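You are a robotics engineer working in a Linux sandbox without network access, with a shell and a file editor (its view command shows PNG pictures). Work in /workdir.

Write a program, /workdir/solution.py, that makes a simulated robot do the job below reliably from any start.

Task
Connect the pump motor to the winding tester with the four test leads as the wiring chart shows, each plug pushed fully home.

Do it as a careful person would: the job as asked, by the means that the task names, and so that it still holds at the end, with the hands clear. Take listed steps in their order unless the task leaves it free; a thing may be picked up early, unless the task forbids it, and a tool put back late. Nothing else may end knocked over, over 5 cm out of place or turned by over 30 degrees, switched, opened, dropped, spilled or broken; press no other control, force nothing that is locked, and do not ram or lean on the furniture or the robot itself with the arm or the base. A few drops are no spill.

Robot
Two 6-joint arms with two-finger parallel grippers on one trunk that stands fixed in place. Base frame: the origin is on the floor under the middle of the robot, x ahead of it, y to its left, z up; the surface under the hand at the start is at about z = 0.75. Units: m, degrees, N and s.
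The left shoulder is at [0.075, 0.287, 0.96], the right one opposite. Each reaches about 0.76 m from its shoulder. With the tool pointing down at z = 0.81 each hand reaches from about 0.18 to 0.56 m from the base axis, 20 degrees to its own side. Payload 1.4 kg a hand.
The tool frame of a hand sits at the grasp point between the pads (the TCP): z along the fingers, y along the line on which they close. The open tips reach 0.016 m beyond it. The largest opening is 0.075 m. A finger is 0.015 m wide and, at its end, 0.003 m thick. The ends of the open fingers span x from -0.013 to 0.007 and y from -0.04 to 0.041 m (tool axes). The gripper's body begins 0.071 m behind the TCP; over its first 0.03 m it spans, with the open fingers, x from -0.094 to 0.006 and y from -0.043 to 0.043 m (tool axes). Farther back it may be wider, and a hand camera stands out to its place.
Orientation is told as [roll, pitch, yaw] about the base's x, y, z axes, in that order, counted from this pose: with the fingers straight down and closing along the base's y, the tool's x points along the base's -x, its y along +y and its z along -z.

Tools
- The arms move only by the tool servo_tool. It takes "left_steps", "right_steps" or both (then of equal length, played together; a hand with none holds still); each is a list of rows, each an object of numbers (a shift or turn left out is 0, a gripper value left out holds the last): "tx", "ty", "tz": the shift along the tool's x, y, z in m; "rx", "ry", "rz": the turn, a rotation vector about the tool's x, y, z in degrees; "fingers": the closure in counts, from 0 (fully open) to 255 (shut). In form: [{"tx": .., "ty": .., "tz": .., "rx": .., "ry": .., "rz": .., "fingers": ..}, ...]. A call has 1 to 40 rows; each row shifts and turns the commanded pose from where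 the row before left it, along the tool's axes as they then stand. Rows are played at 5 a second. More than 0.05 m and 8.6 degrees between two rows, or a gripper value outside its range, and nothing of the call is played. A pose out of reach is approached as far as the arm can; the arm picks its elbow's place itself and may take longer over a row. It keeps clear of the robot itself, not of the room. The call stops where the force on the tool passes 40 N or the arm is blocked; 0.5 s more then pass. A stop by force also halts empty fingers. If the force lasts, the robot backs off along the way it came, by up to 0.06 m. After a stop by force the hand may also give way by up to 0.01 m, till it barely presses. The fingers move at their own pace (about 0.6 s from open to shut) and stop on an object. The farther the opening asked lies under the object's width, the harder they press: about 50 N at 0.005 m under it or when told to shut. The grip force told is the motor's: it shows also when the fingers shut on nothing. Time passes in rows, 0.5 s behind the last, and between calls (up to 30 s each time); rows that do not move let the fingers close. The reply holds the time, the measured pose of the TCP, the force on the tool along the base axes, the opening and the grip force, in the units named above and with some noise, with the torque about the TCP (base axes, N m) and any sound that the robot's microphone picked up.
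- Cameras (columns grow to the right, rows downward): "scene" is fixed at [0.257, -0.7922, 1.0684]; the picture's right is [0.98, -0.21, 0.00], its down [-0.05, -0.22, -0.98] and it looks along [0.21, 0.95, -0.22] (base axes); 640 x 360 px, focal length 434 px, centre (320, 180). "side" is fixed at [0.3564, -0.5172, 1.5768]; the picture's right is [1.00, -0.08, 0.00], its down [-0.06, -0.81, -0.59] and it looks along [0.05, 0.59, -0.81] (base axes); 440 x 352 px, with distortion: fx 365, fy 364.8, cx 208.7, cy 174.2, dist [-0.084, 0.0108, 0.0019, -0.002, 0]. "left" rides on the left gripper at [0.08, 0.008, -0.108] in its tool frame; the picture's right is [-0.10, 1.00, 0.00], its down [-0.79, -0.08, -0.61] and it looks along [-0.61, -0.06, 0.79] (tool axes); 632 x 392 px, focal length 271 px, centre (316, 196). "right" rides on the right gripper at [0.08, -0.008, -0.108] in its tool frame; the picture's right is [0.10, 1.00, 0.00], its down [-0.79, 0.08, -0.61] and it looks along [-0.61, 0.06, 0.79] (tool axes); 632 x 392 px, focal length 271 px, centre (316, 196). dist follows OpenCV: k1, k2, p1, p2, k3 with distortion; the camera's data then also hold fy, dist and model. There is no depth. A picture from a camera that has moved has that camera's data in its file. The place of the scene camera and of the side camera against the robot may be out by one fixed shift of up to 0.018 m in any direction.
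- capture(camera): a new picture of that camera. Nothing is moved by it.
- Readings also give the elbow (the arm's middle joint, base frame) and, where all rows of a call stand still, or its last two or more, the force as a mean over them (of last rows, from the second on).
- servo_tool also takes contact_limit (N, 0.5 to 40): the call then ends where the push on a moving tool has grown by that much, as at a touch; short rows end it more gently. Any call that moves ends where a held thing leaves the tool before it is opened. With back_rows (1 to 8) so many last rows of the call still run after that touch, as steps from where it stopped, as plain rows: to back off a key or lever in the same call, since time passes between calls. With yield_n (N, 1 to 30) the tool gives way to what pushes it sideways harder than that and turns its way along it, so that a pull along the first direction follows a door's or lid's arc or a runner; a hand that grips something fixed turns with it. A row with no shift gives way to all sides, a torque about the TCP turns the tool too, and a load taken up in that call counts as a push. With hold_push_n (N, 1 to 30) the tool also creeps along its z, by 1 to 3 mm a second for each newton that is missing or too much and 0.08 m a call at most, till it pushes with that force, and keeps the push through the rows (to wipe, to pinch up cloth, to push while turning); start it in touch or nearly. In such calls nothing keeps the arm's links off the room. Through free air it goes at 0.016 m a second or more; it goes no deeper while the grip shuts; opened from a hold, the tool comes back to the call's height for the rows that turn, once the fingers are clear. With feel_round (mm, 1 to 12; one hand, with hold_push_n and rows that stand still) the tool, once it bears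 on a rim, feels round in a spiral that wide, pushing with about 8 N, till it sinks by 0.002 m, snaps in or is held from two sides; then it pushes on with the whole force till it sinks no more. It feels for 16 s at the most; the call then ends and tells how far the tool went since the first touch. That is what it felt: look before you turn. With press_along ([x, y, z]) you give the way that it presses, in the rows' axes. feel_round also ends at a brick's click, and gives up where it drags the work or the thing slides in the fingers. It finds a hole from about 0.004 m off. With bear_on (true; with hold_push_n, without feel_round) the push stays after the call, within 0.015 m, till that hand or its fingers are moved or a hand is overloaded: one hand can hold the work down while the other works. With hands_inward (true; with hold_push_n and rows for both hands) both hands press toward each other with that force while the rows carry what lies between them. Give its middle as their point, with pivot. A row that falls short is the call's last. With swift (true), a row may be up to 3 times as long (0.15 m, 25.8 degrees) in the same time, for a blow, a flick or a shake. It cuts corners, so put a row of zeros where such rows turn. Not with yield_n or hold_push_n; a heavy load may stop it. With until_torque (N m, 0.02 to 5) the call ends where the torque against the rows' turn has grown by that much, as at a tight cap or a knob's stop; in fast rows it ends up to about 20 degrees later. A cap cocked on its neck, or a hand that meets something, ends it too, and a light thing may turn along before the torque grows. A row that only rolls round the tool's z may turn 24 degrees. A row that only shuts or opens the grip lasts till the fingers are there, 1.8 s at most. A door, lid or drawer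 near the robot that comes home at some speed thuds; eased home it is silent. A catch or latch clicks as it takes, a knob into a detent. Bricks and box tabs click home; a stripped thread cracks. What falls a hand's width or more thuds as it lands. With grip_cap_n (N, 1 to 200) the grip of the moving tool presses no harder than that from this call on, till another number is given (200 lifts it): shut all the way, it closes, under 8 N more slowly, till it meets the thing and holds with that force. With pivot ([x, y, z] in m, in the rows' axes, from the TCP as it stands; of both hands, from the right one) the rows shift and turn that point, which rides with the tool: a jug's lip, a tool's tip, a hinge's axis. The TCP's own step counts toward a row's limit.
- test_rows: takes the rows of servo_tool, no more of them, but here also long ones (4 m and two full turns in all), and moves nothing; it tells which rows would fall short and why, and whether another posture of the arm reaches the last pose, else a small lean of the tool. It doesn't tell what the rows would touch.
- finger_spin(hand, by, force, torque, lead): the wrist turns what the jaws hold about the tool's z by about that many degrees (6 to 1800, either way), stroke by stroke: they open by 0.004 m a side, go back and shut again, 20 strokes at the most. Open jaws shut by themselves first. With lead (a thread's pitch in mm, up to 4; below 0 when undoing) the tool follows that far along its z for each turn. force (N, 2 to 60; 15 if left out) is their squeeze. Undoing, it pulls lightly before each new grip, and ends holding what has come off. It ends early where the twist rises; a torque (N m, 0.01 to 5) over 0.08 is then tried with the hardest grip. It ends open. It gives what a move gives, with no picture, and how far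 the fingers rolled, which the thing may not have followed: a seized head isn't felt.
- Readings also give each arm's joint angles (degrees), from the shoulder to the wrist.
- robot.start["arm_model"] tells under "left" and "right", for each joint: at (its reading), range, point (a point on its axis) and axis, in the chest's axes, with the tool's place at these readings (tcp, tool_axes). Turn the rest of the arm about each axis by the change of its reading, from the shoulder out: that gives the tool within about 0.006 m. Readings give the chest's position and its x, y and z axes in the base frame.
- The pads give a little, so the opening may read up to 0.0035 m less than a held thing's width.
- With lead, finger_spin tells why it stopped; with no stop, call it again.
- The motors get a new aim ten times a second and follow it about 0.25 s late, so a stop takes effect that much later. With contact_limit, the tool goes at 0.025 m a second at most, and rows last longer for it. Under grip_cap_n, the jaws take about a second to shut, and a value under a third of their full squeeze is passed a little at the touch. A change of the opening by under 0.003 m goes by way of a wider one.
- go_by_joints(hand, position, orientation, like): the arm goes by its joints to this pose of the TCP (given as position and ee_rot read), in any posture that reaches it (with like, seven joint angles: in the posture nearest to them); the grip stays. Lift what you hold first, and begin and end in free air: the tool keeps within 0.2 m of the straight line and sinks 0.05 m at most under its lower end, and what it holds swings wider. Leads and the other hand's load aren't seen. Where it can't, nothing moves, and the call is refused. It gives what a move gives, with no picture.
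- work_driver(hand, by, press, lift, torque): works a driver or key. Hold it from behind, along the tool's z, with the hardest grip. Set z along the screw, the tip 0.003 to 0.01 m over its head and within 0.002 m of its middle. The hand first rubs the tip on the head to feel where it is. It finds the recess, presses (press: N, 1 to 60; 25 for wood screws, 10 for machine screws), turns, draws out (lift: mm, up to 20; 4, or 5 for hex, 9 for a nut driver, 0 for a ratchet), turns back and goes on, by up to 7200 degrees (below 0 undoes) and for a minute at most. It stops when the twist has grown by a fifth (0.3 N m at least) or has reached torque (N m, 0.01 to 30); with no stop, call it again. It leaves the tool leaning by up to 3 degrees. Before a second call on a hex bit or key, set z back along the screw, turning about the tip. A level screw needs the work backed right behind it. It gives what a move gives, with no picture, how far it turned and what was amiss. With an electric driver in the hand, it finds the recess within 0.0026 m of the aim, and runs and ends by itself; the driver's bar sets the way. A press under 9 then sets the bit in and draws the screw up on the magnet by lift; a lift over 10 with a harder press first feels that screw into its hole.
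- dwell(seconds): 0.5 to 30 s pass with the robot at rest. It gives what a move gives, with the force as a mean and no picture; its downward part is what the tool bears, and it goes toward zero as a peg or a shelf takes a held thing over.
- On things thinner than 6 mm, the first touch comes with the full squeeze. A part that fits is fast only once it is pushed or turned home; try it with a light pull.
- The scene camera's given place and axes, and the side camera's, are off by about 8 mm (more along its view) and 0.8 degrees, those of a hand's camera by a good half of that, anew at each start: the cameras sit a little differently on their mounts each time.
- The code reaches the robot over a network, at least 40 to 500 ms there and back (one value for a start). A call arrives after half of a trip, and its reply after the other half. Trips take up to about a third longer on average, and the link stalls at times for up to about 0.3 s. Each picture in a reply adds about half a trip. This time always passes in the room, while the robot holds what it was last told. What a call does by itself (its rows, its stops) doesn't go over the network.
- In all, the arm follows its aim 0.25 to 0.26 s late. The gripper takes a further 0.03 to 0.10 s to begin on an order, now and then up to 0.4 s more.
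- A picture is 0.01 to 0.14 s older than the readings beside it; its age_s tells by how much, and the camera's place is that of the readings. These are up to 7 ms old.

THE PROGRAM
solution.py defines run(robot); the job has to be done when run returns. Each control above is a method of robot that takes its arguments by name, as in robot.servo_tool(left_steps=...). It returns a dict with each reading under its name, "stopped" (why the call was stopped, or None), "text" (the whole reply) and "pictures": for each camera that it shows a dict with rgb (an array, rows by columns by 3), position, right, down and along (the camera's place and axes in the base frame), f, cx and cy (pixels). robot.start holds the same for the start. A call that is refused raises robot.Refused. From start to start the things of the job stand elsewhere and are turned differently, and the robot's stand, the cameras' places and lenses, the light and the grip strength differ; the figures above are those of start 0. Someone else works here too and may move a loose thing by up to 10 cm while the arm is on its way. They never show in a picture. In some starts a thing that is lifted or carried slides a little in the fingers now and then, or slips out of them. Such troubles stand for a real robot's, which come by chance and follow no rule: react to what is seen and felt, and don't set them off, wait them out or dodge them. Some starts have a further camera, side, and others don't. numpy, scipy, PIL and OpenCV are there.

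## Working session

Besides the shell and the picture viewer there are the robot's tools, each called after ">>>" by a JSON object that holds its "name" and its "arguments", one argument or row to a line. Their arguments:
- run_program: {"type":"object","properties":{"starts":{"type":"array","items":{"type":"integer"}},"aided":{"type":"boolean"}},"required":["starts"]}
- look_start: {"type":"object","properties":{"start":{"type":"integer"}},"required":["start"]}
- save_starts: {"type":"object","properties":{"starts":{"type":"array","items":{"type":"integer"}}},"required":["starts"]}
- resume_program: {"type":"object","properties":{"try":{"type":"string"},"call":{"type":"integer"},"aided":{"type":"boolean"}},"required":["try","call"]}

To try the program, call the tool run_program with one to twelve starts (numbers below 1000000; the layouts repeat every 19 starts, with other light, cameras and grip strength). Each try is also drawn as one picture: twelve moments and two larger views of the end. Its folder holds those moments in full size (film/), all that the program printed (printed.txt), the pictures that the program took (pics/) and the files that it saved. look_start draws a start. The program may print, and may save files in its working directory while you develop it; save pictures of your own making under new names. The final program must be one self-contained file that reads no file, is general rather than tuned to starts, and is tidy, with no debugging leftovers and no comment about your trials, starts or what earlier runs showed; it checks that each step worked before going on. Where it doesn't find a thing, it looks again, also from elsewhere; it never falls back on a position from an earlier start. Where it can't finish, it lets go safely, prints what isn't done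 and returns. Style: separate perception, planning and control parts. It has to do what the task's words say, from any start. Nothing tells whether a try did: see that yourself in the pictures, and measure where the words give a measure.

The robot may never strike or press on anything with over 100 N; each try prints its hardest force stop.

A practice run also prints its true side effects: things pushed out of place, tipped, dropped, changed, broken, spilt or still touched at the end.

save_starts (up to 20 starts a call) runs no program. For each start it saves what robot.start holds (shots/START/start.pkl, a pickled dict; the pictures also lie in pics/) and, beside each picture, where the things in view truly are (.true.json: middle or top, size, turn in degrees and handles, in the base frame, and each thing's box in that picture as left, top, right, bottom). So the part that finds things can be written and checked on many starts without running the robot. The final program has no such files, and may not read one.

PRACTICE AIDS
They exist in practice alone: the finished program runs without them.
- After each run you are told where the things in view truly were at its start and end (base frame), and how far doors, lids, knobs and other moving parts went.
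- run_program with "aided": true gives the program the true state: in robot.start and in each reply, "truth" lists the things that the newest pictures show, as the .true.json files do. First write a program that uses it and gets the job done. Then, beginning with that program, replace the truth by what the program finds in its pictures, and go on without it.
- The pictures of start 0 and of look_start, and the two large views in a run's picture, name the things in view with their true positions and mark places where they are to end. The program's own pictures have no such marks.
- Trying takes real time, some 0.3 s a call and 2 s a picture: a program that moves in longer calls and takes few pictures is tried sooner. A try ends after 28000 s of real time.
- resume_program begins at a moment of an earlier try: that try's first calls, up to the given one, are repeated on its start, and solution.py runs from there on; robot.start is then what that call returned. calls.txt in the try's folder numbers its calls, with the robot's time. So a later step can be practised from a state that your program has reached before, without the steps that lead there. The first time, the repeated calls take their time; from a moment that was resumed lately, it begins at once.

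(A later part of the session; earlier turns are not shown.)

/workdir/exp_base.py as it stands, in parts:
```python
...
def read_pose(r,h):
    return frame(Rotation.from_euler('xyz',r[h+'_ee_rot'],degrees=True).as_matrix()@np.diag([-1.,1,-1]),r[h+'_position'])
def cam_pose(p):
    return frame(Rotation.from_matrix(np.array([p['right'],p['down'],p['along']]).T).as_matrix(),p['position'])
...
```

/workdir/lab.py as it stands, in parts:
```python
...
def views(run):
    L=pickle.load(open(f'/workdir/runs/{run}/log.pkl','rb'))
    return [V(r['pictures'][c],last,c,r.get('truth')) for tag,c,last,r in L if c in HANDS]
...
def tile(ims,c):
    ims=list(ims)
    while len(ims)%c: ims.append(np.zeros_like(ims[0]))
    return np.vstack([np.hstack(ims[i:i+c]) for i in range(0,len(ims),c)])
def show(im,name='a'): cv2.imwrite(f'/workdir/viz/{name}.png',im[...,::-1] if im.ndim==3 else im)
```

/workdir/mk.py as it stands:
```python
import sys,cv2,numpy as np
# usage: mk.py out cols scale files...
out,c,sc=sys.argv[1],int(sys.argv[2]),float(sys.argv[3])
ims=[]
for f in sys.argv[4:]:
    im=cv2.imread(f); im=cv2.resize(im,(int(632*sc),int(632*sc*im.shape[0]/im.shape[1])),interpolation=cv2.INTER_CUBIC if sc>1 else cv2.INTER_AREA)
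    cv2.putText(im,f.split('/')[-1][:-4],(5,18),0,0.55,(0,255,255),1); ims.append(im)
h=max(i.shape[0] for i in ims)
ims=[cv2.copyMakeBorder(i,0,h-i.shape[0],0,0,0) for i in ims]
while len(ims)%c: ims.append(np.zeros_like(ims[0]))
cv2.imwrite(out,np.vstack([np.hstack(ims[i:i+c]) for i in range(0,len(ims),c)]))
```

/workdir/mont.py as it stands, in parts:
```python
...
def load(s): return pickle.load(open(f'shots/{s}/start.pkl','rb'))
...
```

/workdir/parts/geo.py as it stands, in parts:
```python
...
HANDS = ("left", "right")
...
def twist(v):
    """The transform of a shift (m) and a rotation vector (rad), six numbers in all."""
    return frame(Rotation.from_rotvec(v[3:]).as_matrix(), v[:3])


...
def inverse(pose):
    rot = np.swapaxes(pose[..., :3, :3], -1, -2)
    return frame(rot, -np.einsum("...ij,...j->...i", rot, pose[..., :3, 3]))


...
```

View /workdir/start0/pics/000_side.png

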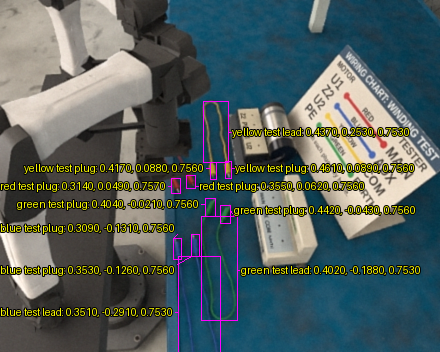

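```bash
cd /workdir; ls runs/005_start0/pics runs/006_start0/pics; cat tmpl.py | head -40; python mk.py viz/a.png 3 1 runs/006_start22/pics/*_left.png 2>&1 | head; python - <<'E'
import pickle
L=pickle.load(open('runs/006_start22/log.pkl','rb'))
r=L[1][3]
print(r.keys()); print(r['text'][:1500]); 
for t in r['truth']: print(t)
print(L[1][2]['text'])
E
```

```text
runs/005_start0/pics:
000_left.json
000_left.png
000_right.json
000_right.png
000_scene.json
000_scene.png
000_side.json
000_side.png
006_left.json
006_left.png
011_left.json
011_left.png
013_left.json
013_left.png
014_scene.json
014_scene.png
016_left.json
016_left.png
017_scene.json
017_scene.png
018_side.json
018_side.png
020_right.json
020_right.png

runs/006_start0/pics:
000_left.json
000_left.png
000_right.json
000_right.png
000_scene.json
000_scene.png
000_side.json
000_side.png
002_left.json
002_left.png
003_right.json
003_right.png
008_left.json
008_left.png
011_left.json
011_left.png
015_left.json
015_left.png
018_left.json
018_left.png
022_left.json
022_left.png
026_left.json
026_left.png
029_left.json
029_left.png
033_left.json
033_left.png
036_left.json
036_left.png
040_left.json
040_left.png
044_left.json
044_left.png
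047_left.json
047_left.png
051_left.json
051_left.png
054_left.json
054_left.png
061_right.json
061_right.png
065_right.json
065_right.png
069_right.json
069_right.png
072_right.json
072_right.png
076_right.json
076_right.png
079_right.json
079_right.png
083_right.json
083_right.png
086_right.json
086_right.png
090_right.json
090_right.png
093_right.json
093_right.png
097_right.json
097_right.png
100_right.json
100_right.png
104_right.json
104_right.png
107_right.json
107_right.png
from lab import *
RES=0.0005
EXT=(-0.05,0.034,-0.105,0.105)
G=grid(*EXT,RES)
def gray(rgb): return rgb.astype(np.float32)@np.float32([.3,.59,.11])
FM=None
def finger_mask(v):
    g=cv2.GaussianBlur(v.rgb.astype(np.float32),(0,0),1)
    m=np.zeros(g.shape[:2],np.uint8)
    for tip,sg in (((245,150) if v.h=='left' else (245,138),-1),((403,145) if v.h=='left' else (393,150),1)):
        cv2.fillPoly(m,[np.int32([(tip[0]-sg*18,tip[1]),(tip[0]+sg*18,tip[1]),(tip[0]+sg*190,300),(tip[0]+sg*190,392),(tip[0]-sg*25,392)])],1)
    m[275:]=1
    return 1-m
def rect(v,D,G=G):
    P=apply(D,G.reshape(-1,3)).reshape(G.shape)
    return v.sample(P,img=v.rgb.astype(np.float32)), v.sample(P,img=finger_mask(v).astype(np.float32))>0.99
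def hp(a,w,s0,s1=10):
    w=w.astype(np.float32)[...,None]
    b=lambda x,s: cv2.GaussianBlur(x,(0,0),s).reshape(x.shape)
    return b(a*w,s0)/(b(w,s0)+1e-3)-b(a*w,s1)/(b(w,s1)+1e-3)
def align(v,D,tm,tw,sig=(4,2,1)):
    for s in sig:
        for it in range(6):
            I,w=rect(v,D); w=w&tw
            if w.sum()<5000: return D,0,0
            a=hp(I,w,s); t=hp(tm,w,s)
            gx=-np.gradient(t,axis=0)/RES; gy=-np.gradient(t,axis=1)/RES
            c=apply(inverse(D),v.T[:3,3]); P=G[w]; ray=P-c; sl=ray[:,:2]/ray[:,2:]
            g3=np.stack([gx[w],gy[w],-gx[w]*sl[:,:1]-gy[w]*sl[:,1:]],-1)
            J=np.concatenate([g3,np.cross(P[:,None],g3)],-1).reshape(-1,6)
            k=(a[w]*t[w]).sum()/(t[w]**2).sum(); r=(t[w]-a[w]/k).ravel()
            ww=1/(1+(r/(3*np.std(r)))**2)
            d=np.linalg.solve(J.T@(J*ww[:,None]),J.T@(r*ww))
            D=D@twist(d)
    return D,np.corrcoef(a[w].ravel(),t[w].ravel())[0,1],w.sum()/tw.sum()
def search(v,tm,tw,z,yr):
    res=0.002; g=grid(0.40,0.70,*yr,res,z); I,w=rect(v,np.eye(4),g); I=gray(I); I=I-cv2.GaussianBlur(I,(0,0),3); I*=w
    t=cv2.resize(gray(tm),None,fx=.25,fy=.25,interpolation=cv2.INTER_AREA); t=t-cv2.GaussianBlur(t,(0,0),3); t=t[4:-4,8:-8]
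    best=(0,None)
    for a in range(-24,25,3):
dict_keys(['stopped', 'text', 'taken', 'truth', 'pictures'])
taken
{'name': 'red test lead', 'centre': [0.438, 0.112, 0.753], 'corners': [[0.37, 0.193, 0.752], [0.515, -0.003, 0.756], [0.52, 0.005, 0.756], [0.4, 0.218, 0.752]], 'top_z': 0.756}
{'name': 'red test plug', 'centre': [0.461, -0.006, 0.756], 'size': [0.015, 0.013, 0.048], 'yaw': 147.0, 'tilt': 90, 'foot_top_z': [0.75, 0.763]}
{'name': 'red test plug', 'centre': [0.498, -0.03, 0.756], 'size': [0.015, 0.013, 0.048], 'yaw': 147.0, 'tilt': 90, 'foot_top_z': [0.75, 0.763]}
{'name': 'blue test lead', 'centre': [0.39, -0.252, 0.753], 'corners': [[0.332, -0.132, 0.756], [0.403, -0.364, 0.752], [0.44, -0.359, 0.752], [0.374, -0.12, 0.756]], 'top_z': 0.756}
{'name': 'blue test plug', 'centre': [0.323, -0.101, 0.756], 'size': [0.015, 0.013, 0.048], 'yaw': 16.0, 'tilt': 90, 'foot_top_z': [0.75, 0.763]}
{'name': 'blue test plug', 'centre': [0.365, -0.089, 0.756], 'size': [0.015, 0.013, 0.048], 'yaw': 16.0, 'tilt': 90, 'foot_top_z': [0.75, 0.763]}
{'name': 'yellow test lead', 'centre': [0.274, 0.139, 0.733], 'corners': [[0.24, 0.247, 0.687], [0.298, 0.009, 0.757], [0.337, 0.028, 0.756], [0.245, 0.252, 0.701]], 'top_z': 0.757}
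{'name': 'yellow test plug', 'centre': [0.311, -0.02, 0.756], 'size': [0.015, 0.013, 0.048], 'yaw': -156.0, 'tilt': 90, 'foot_top_z': [0.747, 0.766]}
{'name': 'yellow test plug', 'centre': [0.351, -0.001, 0.756], 'size': [0.015, 0.013, 0.048], 'yaw': -155.0, 'tilt': 90, 'foot_top_z': [0.747, 0.766]}
{'name': 'green test lead', 'centre': [0.476, -0.359, 0.753], 'corners': [[0.429, -0.234, 0.756], [0.485, -0.48, 0.752], [0.513, -0.473, 0.752], [0.472, -0.225, 0.756]], 'top_z': 0.756}
{'name': 'green test plug', 'centre': [0.422, -0.203, 0.756], 'size': [0.015, 0.013, 0.048], 'yaw': 11.0, 'tilt': 90, 'foot_top_z': [0.75, 0.763]}
{'name': 'green test plug', 'centre': [0.466, -0.194, 0.756], 'size': [0.015, 0.013, 0.048], 'yaw': 11.0, 'tilt': 90, 'foot_top_z': [0.75, 0.763]}
{'name': 'wiring chart', 'centre': [0.803, -0.083, 0.883], 'size': [0.42, 0.178, 0.265], 'yaw': -91.0, 'tilt': 0, 'foot_top_z': [0.75, 1.015]}
clock: 1.8
left_position: [0.4177, 0.1416, 1.0001]
left_ee_rot: [-0.2, -7.8, 0.2]
left_wrist_force: [-3.4, 1.5, -2.0]
left_moment: [-0.02, 0.01, -0.01]
left_finger_gap: 0.075
left_finger_force: 0.0
left_joint angles: [22.6, 30.9, 0.0, 59.7, 82.2, 92.8, 22.6]
left_elbow: [0.2032, 0.2398, 1.187]
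right_position: [0.4214, -0.1396, 0.9999]
right_ee_rot: [0.1, -7.7, 0.0]
right_wrist_force: [-2.4, -0.6, -1.3]
right_moment: [0.03, -0.01, 0.01]
right_finger_gap: 0.075
right_finger_force: 0.1
right_joint angles: [22.7, 32.2, 0.0, 57.7, 83.0, 92.9, 22.5]
right_elbow: [0.2079, -0.2379, 1.183]
left joints allow a turn about the tool's z of: [140.0, -90.0]
right joints allow a turn about the tool's z of: [90.0, -140.0]
chest position: [0.0001, 0.0001, 0.96]
chest axes: [[1.0, 0.0, 0.0], [0.0, 1.0, 0.0], [0.0, 0.0, 1.0]]
```

```bash
cd /workdir; python mk.py viz/a.png 3 1 runs/006_start0/pics/002_left.png runs/006_start0/pics/003_right.png runs/006_start0/pics/000_scene.png runs/005_start0/pics/006_left.png runs/005_start0/pics/011_left.png runs/005_start0/pics/013_left.png runs/005_start0/pics/016_left.png runs/005_start0/pics/017_scene.png runs/005_start0/pics/020_right.png; cat e1.py; cat base.py
```

```text
def run(robot):
    b=Rob(robot)
    b.go('right',[0.33,-0.20,0.98],pickR(180,0),tag='f')
    b.go('left',[0.417,0.10,0.86],pickR(270,30),fingers=150,tag='g')
    b.go('left',[0.417,0.099,0.79],tag='h')
    b.go('left',[0.417,0.099,0.755],tag='down',contact_limit=4,step=0.005)
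    r=b.cap('left','L3')
    b.cmd['left']=pose(b.last,'left'); print(r.keys())
    b.go('left',b.cmd['left'][0]+[0,0,0.001],fingers=150,tag='up')
    b.go('left',b.cmd['left'][0],fingers=255,tag='close')
    b.go('left',b.cmd['left'][0],fingers=255,tag='close')
    r=b.cap('left','L4'); print(plugs(r,'yellow'))
    b.go('left',b.cmd['left'][0]+[0,0,0.10],tag='lift')
    r=b.cap('left','L5'); print(plugs(r,'yellow'))
    b.cap('scene')
    b.go('left',[0.45,0.09,0.90],insR(0,30),tag='ins')
    r=b.cap('left','L6'); print(plugs(r,'yellow'))
    b.cap('scene'); b.cap('side')
    b.go('right',[0.42,-0.06,0.93],pickR(270,-30),tag='obs')
    r=b.cap('right','R6'); print(plugs(r,'yellow'))
    b.save()
import numpy as np, cv2, time, pickle
from scipy.spatial.transform import Rotation as Rot
np.set_printoptions(precision=4,suppress=True,linewidth=200)
R0=np.diag([-1.,1,-1])
def rod(a,t):
    K=np.array([[0,-a[2],a[1]],[a[2],0,-a[0]],[-a[1],a[0],0]])
    return np.eye(3)+np.sin(t)*K+(1-np.cos(t))*K@K
def pose(r,h):
    return np.array(r[h+'_position'],float),Rot.from_euler('xyz',r[h+'_ee_rot'],degrees=True).as_matrix()@R0
def pickR(a,t,b=0):
    p=np.array([np.cos(np.radians(a)),np.sin(np.radians(a)),0]);t=np.radians(t);up=np.array([0,0,1.])
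    z=-np.cos(t)*up+np.sin(t)*p; x=np.cos(t)*p+np.sin(t)*up
    return rod(p,np.radians(b))@np.array([x,np.cross(z,x),z]).T
def insR(a,t):
    f=np.array([np.cos(np.radians(a)),np.sin(np.radians(a)),0]);t=np.radians(t);up=np.array([0,0,1.])
    z=-np.sin(t)*up+np.cos(t)*f; x=-np.cos(t)*up-np.sin(t)*f
    return np.array([x,np.cross(z,x),z]).T
def rows(p0,Ra,p1,Rb,step=0.03,ang=8,fingers=None):
    rv=Rot.from_matrix(Ra.T@Rb).as_rotvec()
    n=max(1,int(np.ceil(max(np.linalg.norm(p1-p0)/step,np.degrees(np.linalg.norm(rv))/ang))))
    out=[];R=Ra
    for i in range(n):
        t=R.T@(p1-p0)/n; r=np.degrees(rv)/n
        d=dict(tx=t[0],ty=t[1],tz=t[2],rx=r[0],ry=r[1],rz=r[2])
        if fingers is not None: d['fingers']=fingers
        out.append({k:float(v) for k,v in d.items()}); R=R@Rot.from_rotvec(rv/n).as_matrix()
    return out
class Rob:
    def __init__(s,robot):
        s.r=robot;s.last=robot.start;s.cmd={h:pose(s.last,h) for h in ('left','right')};s.log=[]
    def go(s,h,p,R=None,step=0.03,fingers=None,tag='',**kw):
        p0,Ra=s.cmd[h]; p=np.array(p,float)
        if R is None: R=Ra
        t=time.time()
        r=s.r.servo_tool(**{h+'_steps':rows(p0,Ra,p,R,step,fingers=fingers)},**kw)
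        s.cmd[h]=(p,R); s.last=r
        pm,Rm=pose(r,h)
        print(tag,h,'cmd',p,'err',(pm-p)*1000,'rot',np.degrees(Rot.from_matrix(Rm@R.T).as_rotvec()).round(1),'F',r[h+'_wrist_force'],'gap',r[h+'_finger_gap'],r[h+'_finger_force'],'q',r[h+'_joint angles'],r['stopped'],'clk',r['clock'],list(r['pictures']),'dt',round(time.time()-t,1))
        s.log.append((tag,r))
        return r
    def cap(s,c,tag=''):
        r=s.r.capture(camera=c); s.log.append((tag,r)); return r
    def save(s):
        pickle.dump(s.log,open('log.pkl','wb'))
def plugs(r,col):
    return [(t['centre'],t['yaw'],t['tilt']) for t in r.get('truth',[]) if t['name']==col+' test plug']
def look(eye,target,updir,side):
    """tool pose that puts the camera at eye looking at target; updir ~ image up"""
    al=np.array(target,float)-eye; al/=np.linalg.norm(al)
    dn=-np.array(updir,float); dn-=al*(dn@al); dn/=np.linalg.norm(dn)
    C=np.array([np.cross(dn,al),dn,al]).T
    T=Rot.from_matrix(np.array([[-0.1*side,0.995,0],[-0.787,-0.079*side,-0.612],[-0.609,-0.061*side,0.791]]).T).as_matrix()
    R=C@T.T
    return np.array(eye)-R@np.array([0.08,0.008*side,-0.108]),R
```

View /workdir/viz/a.png

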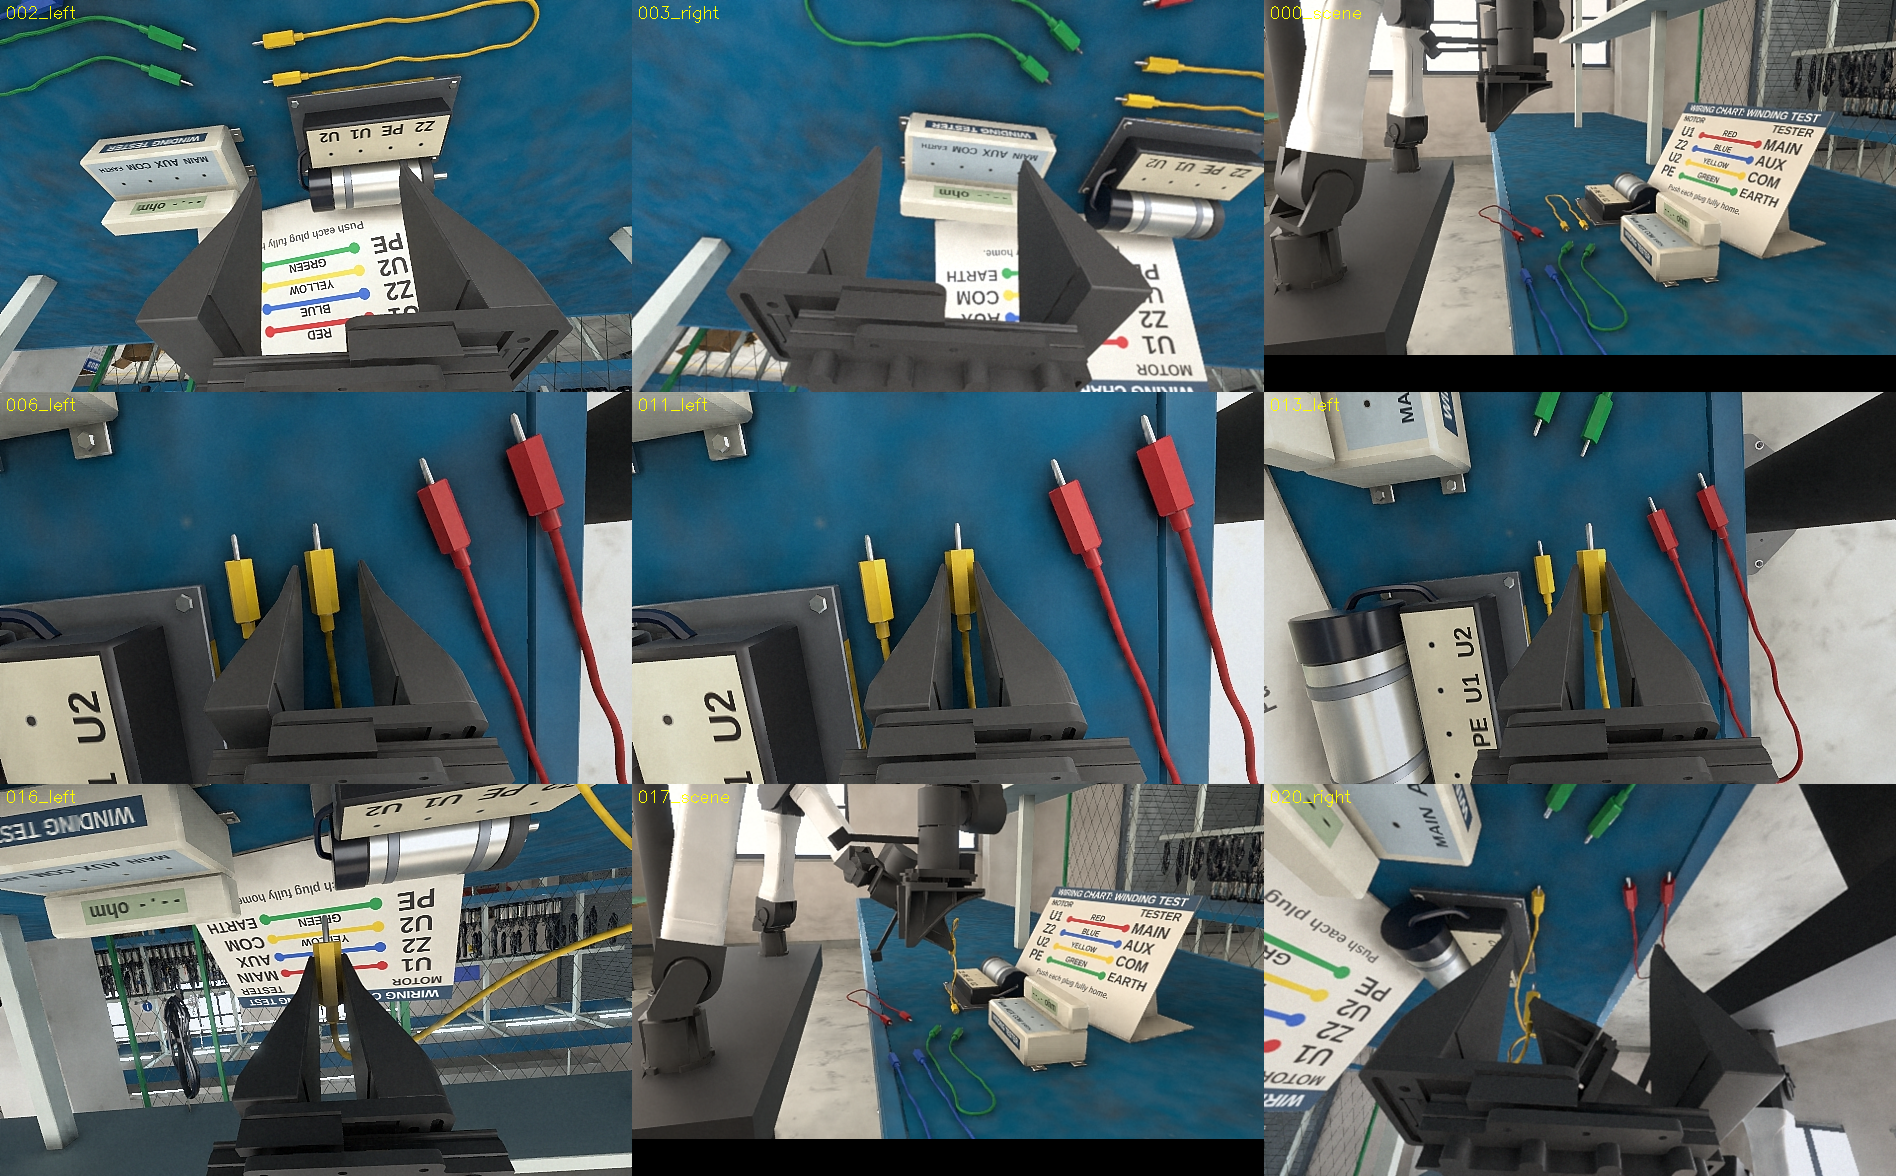

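```bash
cd /workdir; cat > t9.py <<'E'
from lab import *
ims=[]
for s in range(19):
    st=pickle.load(open(f'shots/{s}/start.pkl','rb'))
    o=''
    for h in HANDS:
        p=st['pictures'][h]; M=inverse(read_pose(st,h))@cam_pose(p)
        o+=f" {h} {M[:3,3].round(4)} {Rotation.from_matrix(M[:3,:3]).as_euler('xyz',degrees=True).round(1)} f={p['f']:.0f} c={p['cx']:.0f},{p['cy']:.0f} {p['rgb'].shape[:2]} {'dist' in p}"
    print(s,o)
    if s<12: ims.append(st['pictures']['left']['rgb'][90:392])
show(tile(ims,3))
E
python t9.py
```

```text
0  left [ 0.0803  0.0065 -0.1076] [-37.7  -0.   95.7] f=271 c=316,196 (392, 632) False right [ 0.08   -0.0081 -0.1068] [-37.7  -0.1  84.4] f=271 c=316,196 (392, 632) False
1  left [ 0.0806  0.0089 -0.1076] [-37.8   0.   95.6] f=271 c=316,196 (392, 632) False right [ 0.0803 -0.0078 -0.107 ] [-37.8  -0.   84.4] f=271 c=316,196 (392, 632) False
2  left [ 0.0788  0.0078 -0.1075] [-37.7   0.   95.5] f=271 c=316,196 (392, 632) False right [ 0.0781 -0.0076 -0.1052] [-37.7   0.   84.4] f=271 c=316,196 (392, 632) False
3  left [ 0.0792  0.009  -0.1076] [-37.7  -0.1  95.6] f=271 c=316,196 (392, 632) False right [ 0.08   -0.0074 -0.1069] [-37.8  -0.1  84.5] f=271 c=316,196 (392, 632) False
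4  left [ 0.0811  0.0081 -0.1076] [-37.8   0.1  95.6] f=271 c=316,196 (392, 632) False right [ 0.0802 -0.0082 -0.1071] [-37.9   0.   84.4] f=271 c=316,196 (392, 632) False
5  left [ 0.079   0.0087 -0.1075] [-37.6  -0.1  95.6] f=271 c=316,196 (392, 632) False right [ 0.08   -0.0071 -0.1071] [-37.6   0.   84.5] f=271 c=316,196 (392, 632) False
6  left [ 0.0789  0.0081 -0.1078] [-37.8   0.   95.6] f=271 c=316,196 (392, 632) False right [ 0.0794 -0.0072 -0.1072] [-37.8   0.1  84.5] f=271 c=316,196 (392, 632) False
7  left [ 0.0792  0.0069 -0.1077] [-37.8  -0.1  95.6] f=271 c=316,196 (392, 632) False right [ 0.0796 -0.0078 -0.107 ] [-37.8  -0.1  84.4] f=271 c=316,196 (392, 632) False
8  left [ 0.078   0.0076 -0.1074] [-37.7  -0.   95.6] f=271 c=316,196 (392, 632) False right [ 0.0793 -0.0074 -0.1068] [-37.7  -0.1  84.3] f=271 c=316,196 (392, 632) False
9  left [ 0.0789  0.0076 -0.1077] [-37.7   0.1  95.6] f=271 c=316,196 (392, 632) False right [ 0.0796 -0.0077 -0.1073] [-37.8   0.1  84.4] f=271 c=316,196 (392, 632) False
10  left [ 0.0786  0.0084 -0.1075] [-37.8  -0.   95.6] f=271 c=316,196 (392, 632) False right [ 0.0796 -0.0074 -0.1069] [-37.8  -0.1  84.4] f=271 c=316,196 (392, 632) False
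11  left [ 0.0806  0.0089 -0.1077] [-37.7   0.   95.6] f=271 c=316,196 (392, 632) False right [ 0.0802 -0.0078 -0.1069] [-37.7   0.   84.4] f=271 c=316,196 (392, 632) False
12  left [ 0.0787  0.0073 -0.1077] [-37.7   0.1  95.6] f=271 c=316,196 (392, 632) False right [ 0.0792 -0.0075 -0.107 ] [-37.8   0.   84.4] f=271 c=316,196 (392, 632) False
13  left [ 0.0785  0.0084 -0.108 ] [-37.6  -0.1  95.5] f=271 c=316,196 (392, 632) False right [ 0.0796 -0.0076 -0.1066] [-37.7  -0.   84.3] f=271 c=316,196 (392, 632) False
14  left [ 0.0795  0.0063 -0.1076] [-37.6   0.1  95.7] f=271 c=316,196 (392, 632) False right [ 0.0791 -0.008  -0.1068] [-37.6   0.1  84.4] f=271 c=316,196 (392, 632) False
15  left [ 0.0793  0.0063 -0.1077] [-37.8  -0.   95.6] f=271 c=316,196 (392, 632) False right [ 0.0794 -0.0082 -0.1068] [-37.8   0.   84.4] f=271 c=316,196 (392, 632) False
16  left [ 0.081   0.0079 -0.1076] [-37.8  -0.   95.6] f=271 c=316,196 (392, 632) False right [ 0.0803 -0.0082 -0.107 ] [-37.7   0.   84.5] f=271 c=316,196 (392, 632) False
17  left [ 0.0788  0.0065 -0.1075] [-37.6   0.1  95.5] f=271 c=316,196 (392, 632) False right [ 0.0791 -0.0079 -0.1065] [-37.7   0.1  84.3] f=271 c=316,196 (392, 632) False
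18  left [ 0.0811  0.0083 -0.1078] [-37.8  -0.   95.6] f=271 c=316,196 (392, 632) False right [ 0.0802 -0.008  -0.107 ] [-37.7   0.   84.4] f=271 c=316,196 (392, 632) False
```

View /workdir/viz/a.png

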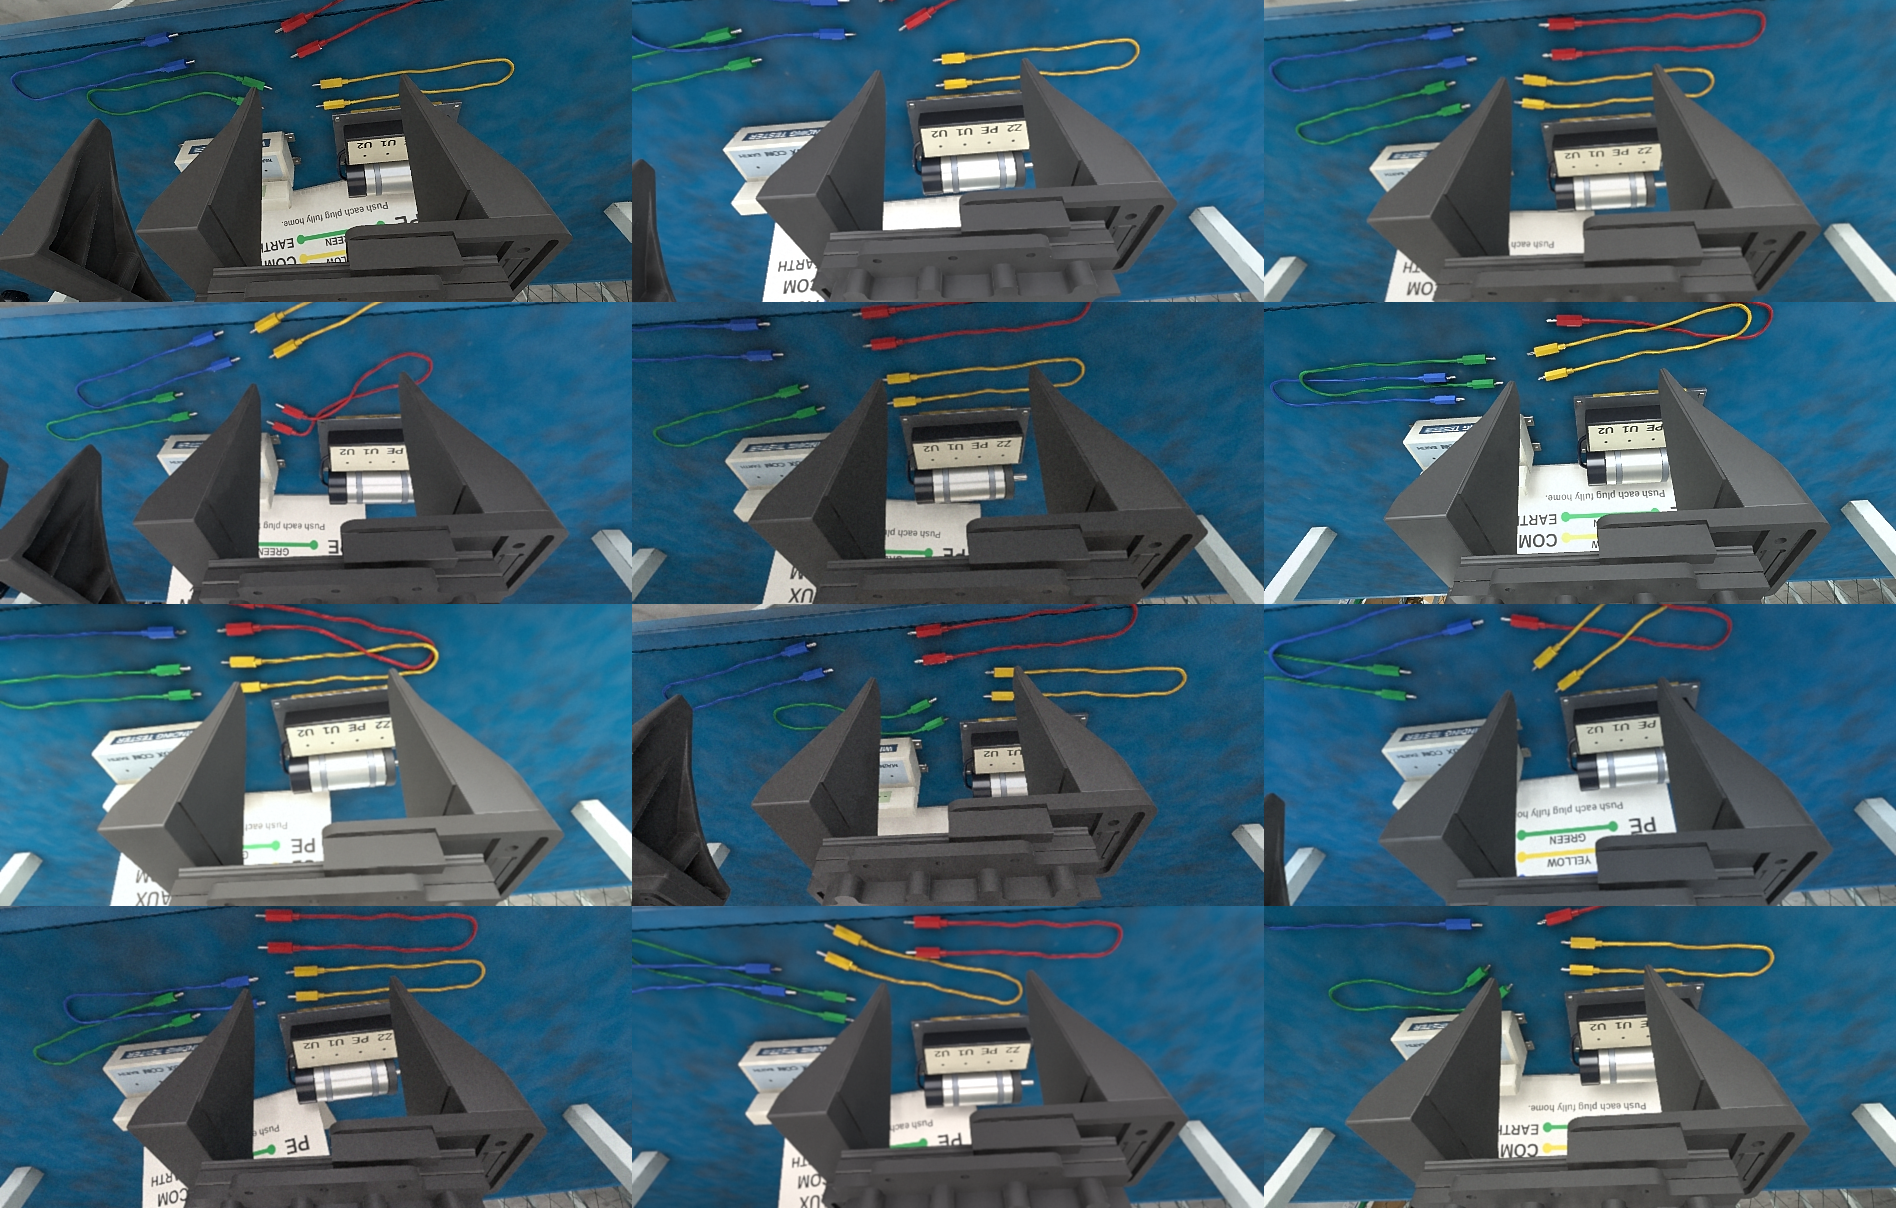

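```bash
cd /workdir; cat > t10.py <<'E'
from lab import *
# tips in all start pictures, by the topmost grey pixel
def tips(rgbs):
    E=np.max([cv2.GaussianBlur(r.astype(np.float32),(0,0),0.7).max(2)-cv2.GaussianBlur(r.astype(np.float32),(0,0),0.7).min(2) for r in rgbs],0)
    return E
ims=[]
for run in ['006_start0','006_start22','006_start26','006_start33']:
    vs=views(run)
    for h in HANDS:
        E=tips([v.rgb for v in vs if v.h==h][:5]); ims.append(np.clip(E*2,0,255).astype(np.uint8))
show(tile(ims,3))
vs=views('006_start22'); m=np.median([v.rgb for v in vs if v.h=='left'],0).astype(np.uint8)
im=cv2.resize(m[120:],None,fx=3,fy=3,interpolation=cv2.INTER_CUBIC); im=np.clip(im*1.6,0,255).astype(np.uint8)
show(im,'b')
E
python t10.py
```

```text
(no output)
```

View /workdir/viz/a.png

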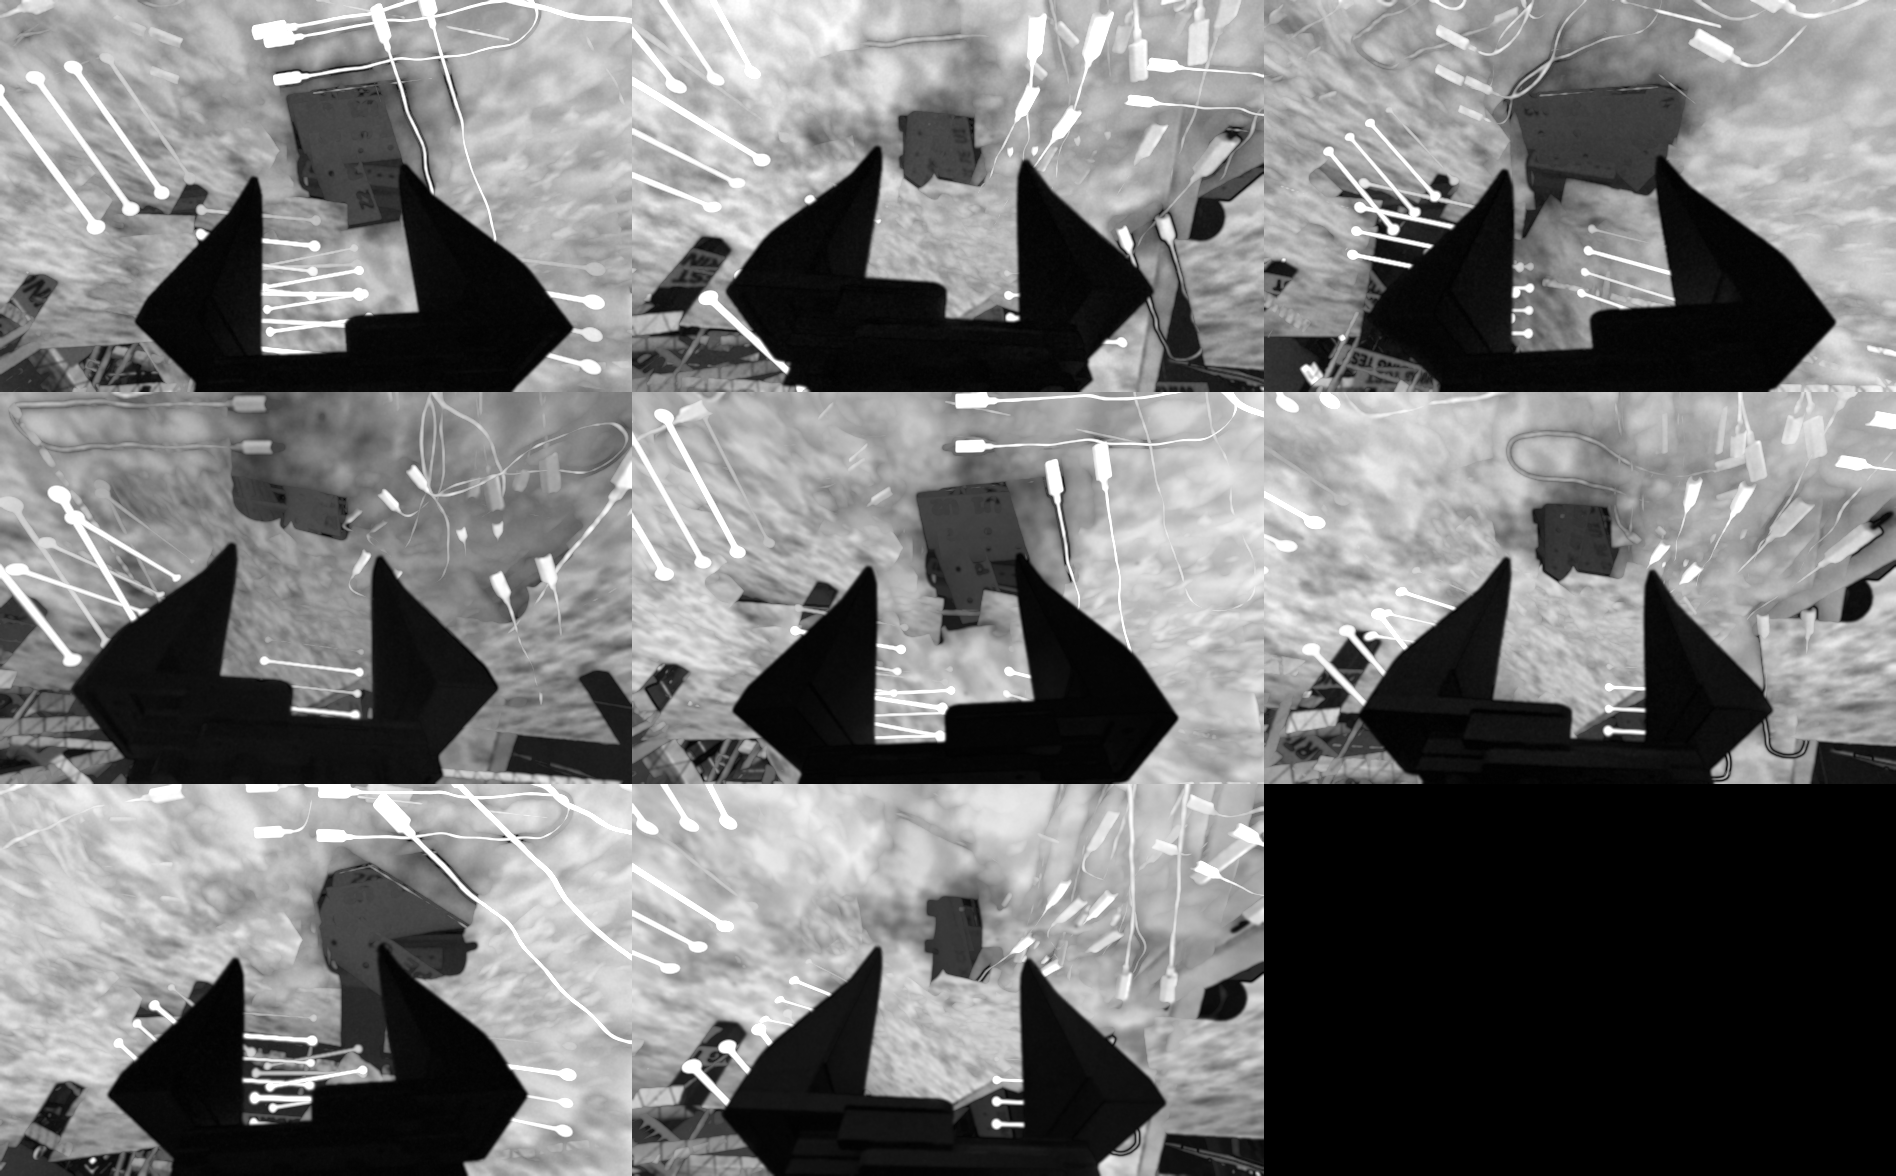

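View /workdir/viz/b.png

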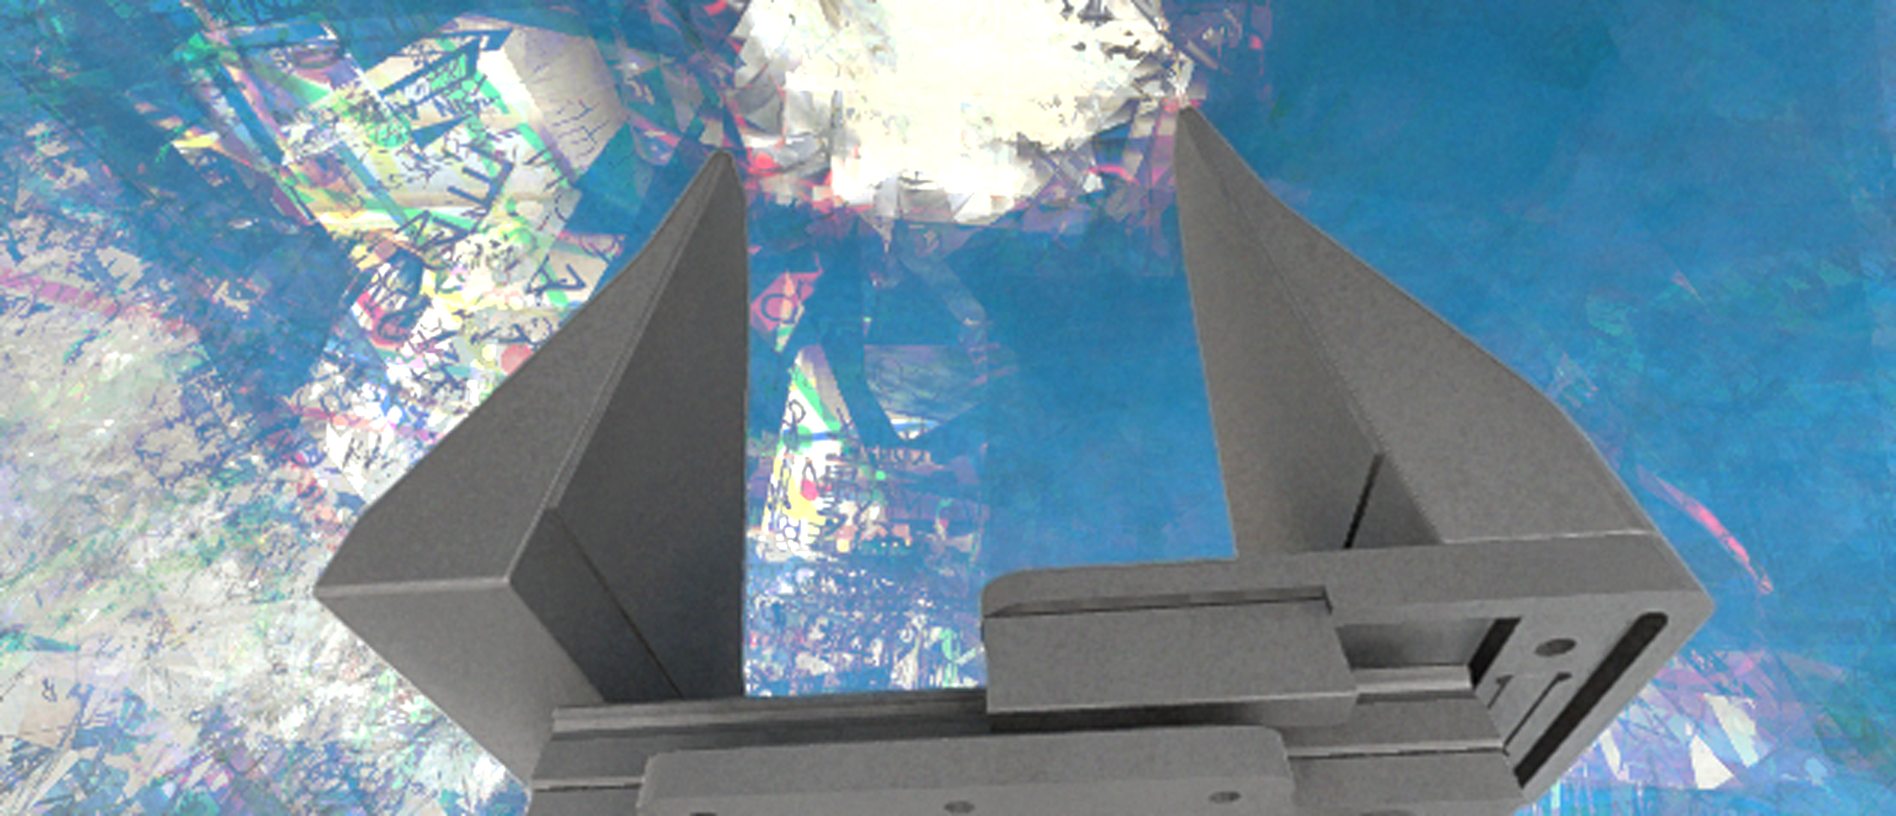

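```bash
cd /workdir; cat > t11.py <<'E'
from lab import *
from scipy.optimize import least_squares
vs=views('006_start22'); v=vs[0]; 
Ms=[inverse(read_pose(w.last,w.h))@w.T for w in vs if w.h=='left']; print(np.array([m[:3,3] for m in Ms]).round(4))
M=Ms[0]
px=lambda p:(np.array(p,float)+0.5)/3-0.5+[0,120]
def ray(M,p): return M[:3,:3]@np.r_[(px(p)-v.K[:2,2])/v.K[0,0],1]
def hit(M,p,ax,val): r=ray(M,p); return M[:3,3]+r*(val-M[ax,3])/r[ax]
def res(x):
    m=M@twist(x)
    a=hit(m,(722,153),2,0.016); b=hit(m,(1188,107),2,0.016)
    c=hit(m,(510,578),0,0.006); c2=hit(m,(1445,542),0,0.006); d=hit(m,(650,290),0,0.006); d2=hit(m,(1262,250),0,0.006)
    return np.r_[(a[1]+0.039)/3e-4,(b[1]-0.039)/3e-4,(a[0]-b[0])/3e-4,(a[0]-0.004)/2e-3,(c[1]+0.0375)/5e-4,(c2[1]-0.0375)/5e-4,x[:3]/0.005,x[3:]/0.007]
x=least_squares(res,np.zeros(6),x_scale=1e-3).x; print(x,res(x)); m=M@twist(x)
for p in [(722,153),(1188,107)]: print('tip',hit(m,p,2,0.016))
for p in [(712,156),(690,188),(640,255),(500,388),(360,515),(316,592),(510,578),(1196,112),(1230,155),(1270,198),(1555,402),(1650,532),(1714,603)]: print('front',p,hit(m,p,0,0.006))
for p in [(730,156),(743,190),(747,260),(745,450),(744,695)]: print('back',p,hit(m,p,1,-0.0375))
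for p in [(1180,110),(1177,140),(1185,215),(1238,555)]: print('back',p,hit(m,p,1,0.0375))
E
python t11.py
```

```text
[[ 0.0791  0.0089 -0.1076]
 [ 0.0795  0.0091 -0.108 ]
 [ 0.0787  0.0084 -0.1084]
 [ 0.0791  0.0087 -0.1075]
 [ 0.0796  0.0088 -0.108 ]
 [ 0.0787  0.0076 -0.108 ]
 [ 0.0787  0.0082 -0.108 ]
 [ 0.0787  0.0078 -0.1081]
 [ 0.0789  0.0075 -0.1078]
 [ 0.0788  0.0072 -0.1077]
 [ 0.0788  0.0082 -0.1074]
 [ 0.08    0.0088 -0.1076]
 [ 0.0805  0.0085 -0.1072]
 [ 0.0809  0.0085 -0.1076]
 [ 0.0806  0.0074 -0.1074]]
[-0.0019  0.0056  0.0128  0.007   0.0026  0.0132] [ 0.1018 -0.5051 -0.4101 -2.9502 -0.4749  1.2096 -0.3842  1.1177  2.5555  1.0014  0.3664  1.8902]
tip [-0.0019 -0.039   0.016 ]
tip [-0.0018  0.0388  0.016 ]
front (712, 156) [ 0.006  -0.0352  0.002 ]
front (690, 188) [ 0.006  -0.0366 -0.0061]
front (640, 255) [ 0.006  -0.0395 -0.0207]
front (500, 388) [ 0.006  -0.0485 -0.0419]
front (360, 515) [ 0.006  -0.0555 -0.0566]
front (316, 592) [ 0.006  -0.055  -0.0641]
front (510, 578) [ 0.006  -0.0377 -0.064 ]
front (1196, 112) [0.006  0.0359 0.0012]
front (1230, 155) [ 0.006   0.0374 -0.0105]
front (1270, 198) [ 0.006   0.0393 -0.0206]
front (1555, 402) [ 0.006   0.0534 -0.0539]
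front (1650, 532) [ 0.006   0.053  -0.0665]
front (1714, 603) [ 0.006   0.0537 -0.0721]
back (730, 156) [-0.0022 -0.0375  0.0152]
back (743, 190) [-0.0099 -0.0375  0.0162]
back (747, 260) [-0.0188 -0.0375  0.0078]
back (745, 450) [-0.0368 -0.0375 -0.0185]
back (744, 695) [-0.0573 -0.0375 -0.0471]
back (1180, 110) [-0.002   0.0375  0.0157]
back (1177, 140) [-0.008   0.0375  0.0161]
back (1185, 215) [-0.0176  0.0375  0.0078]
back (1238, 555) [-0.0497  0.0375 -0.0346]
```

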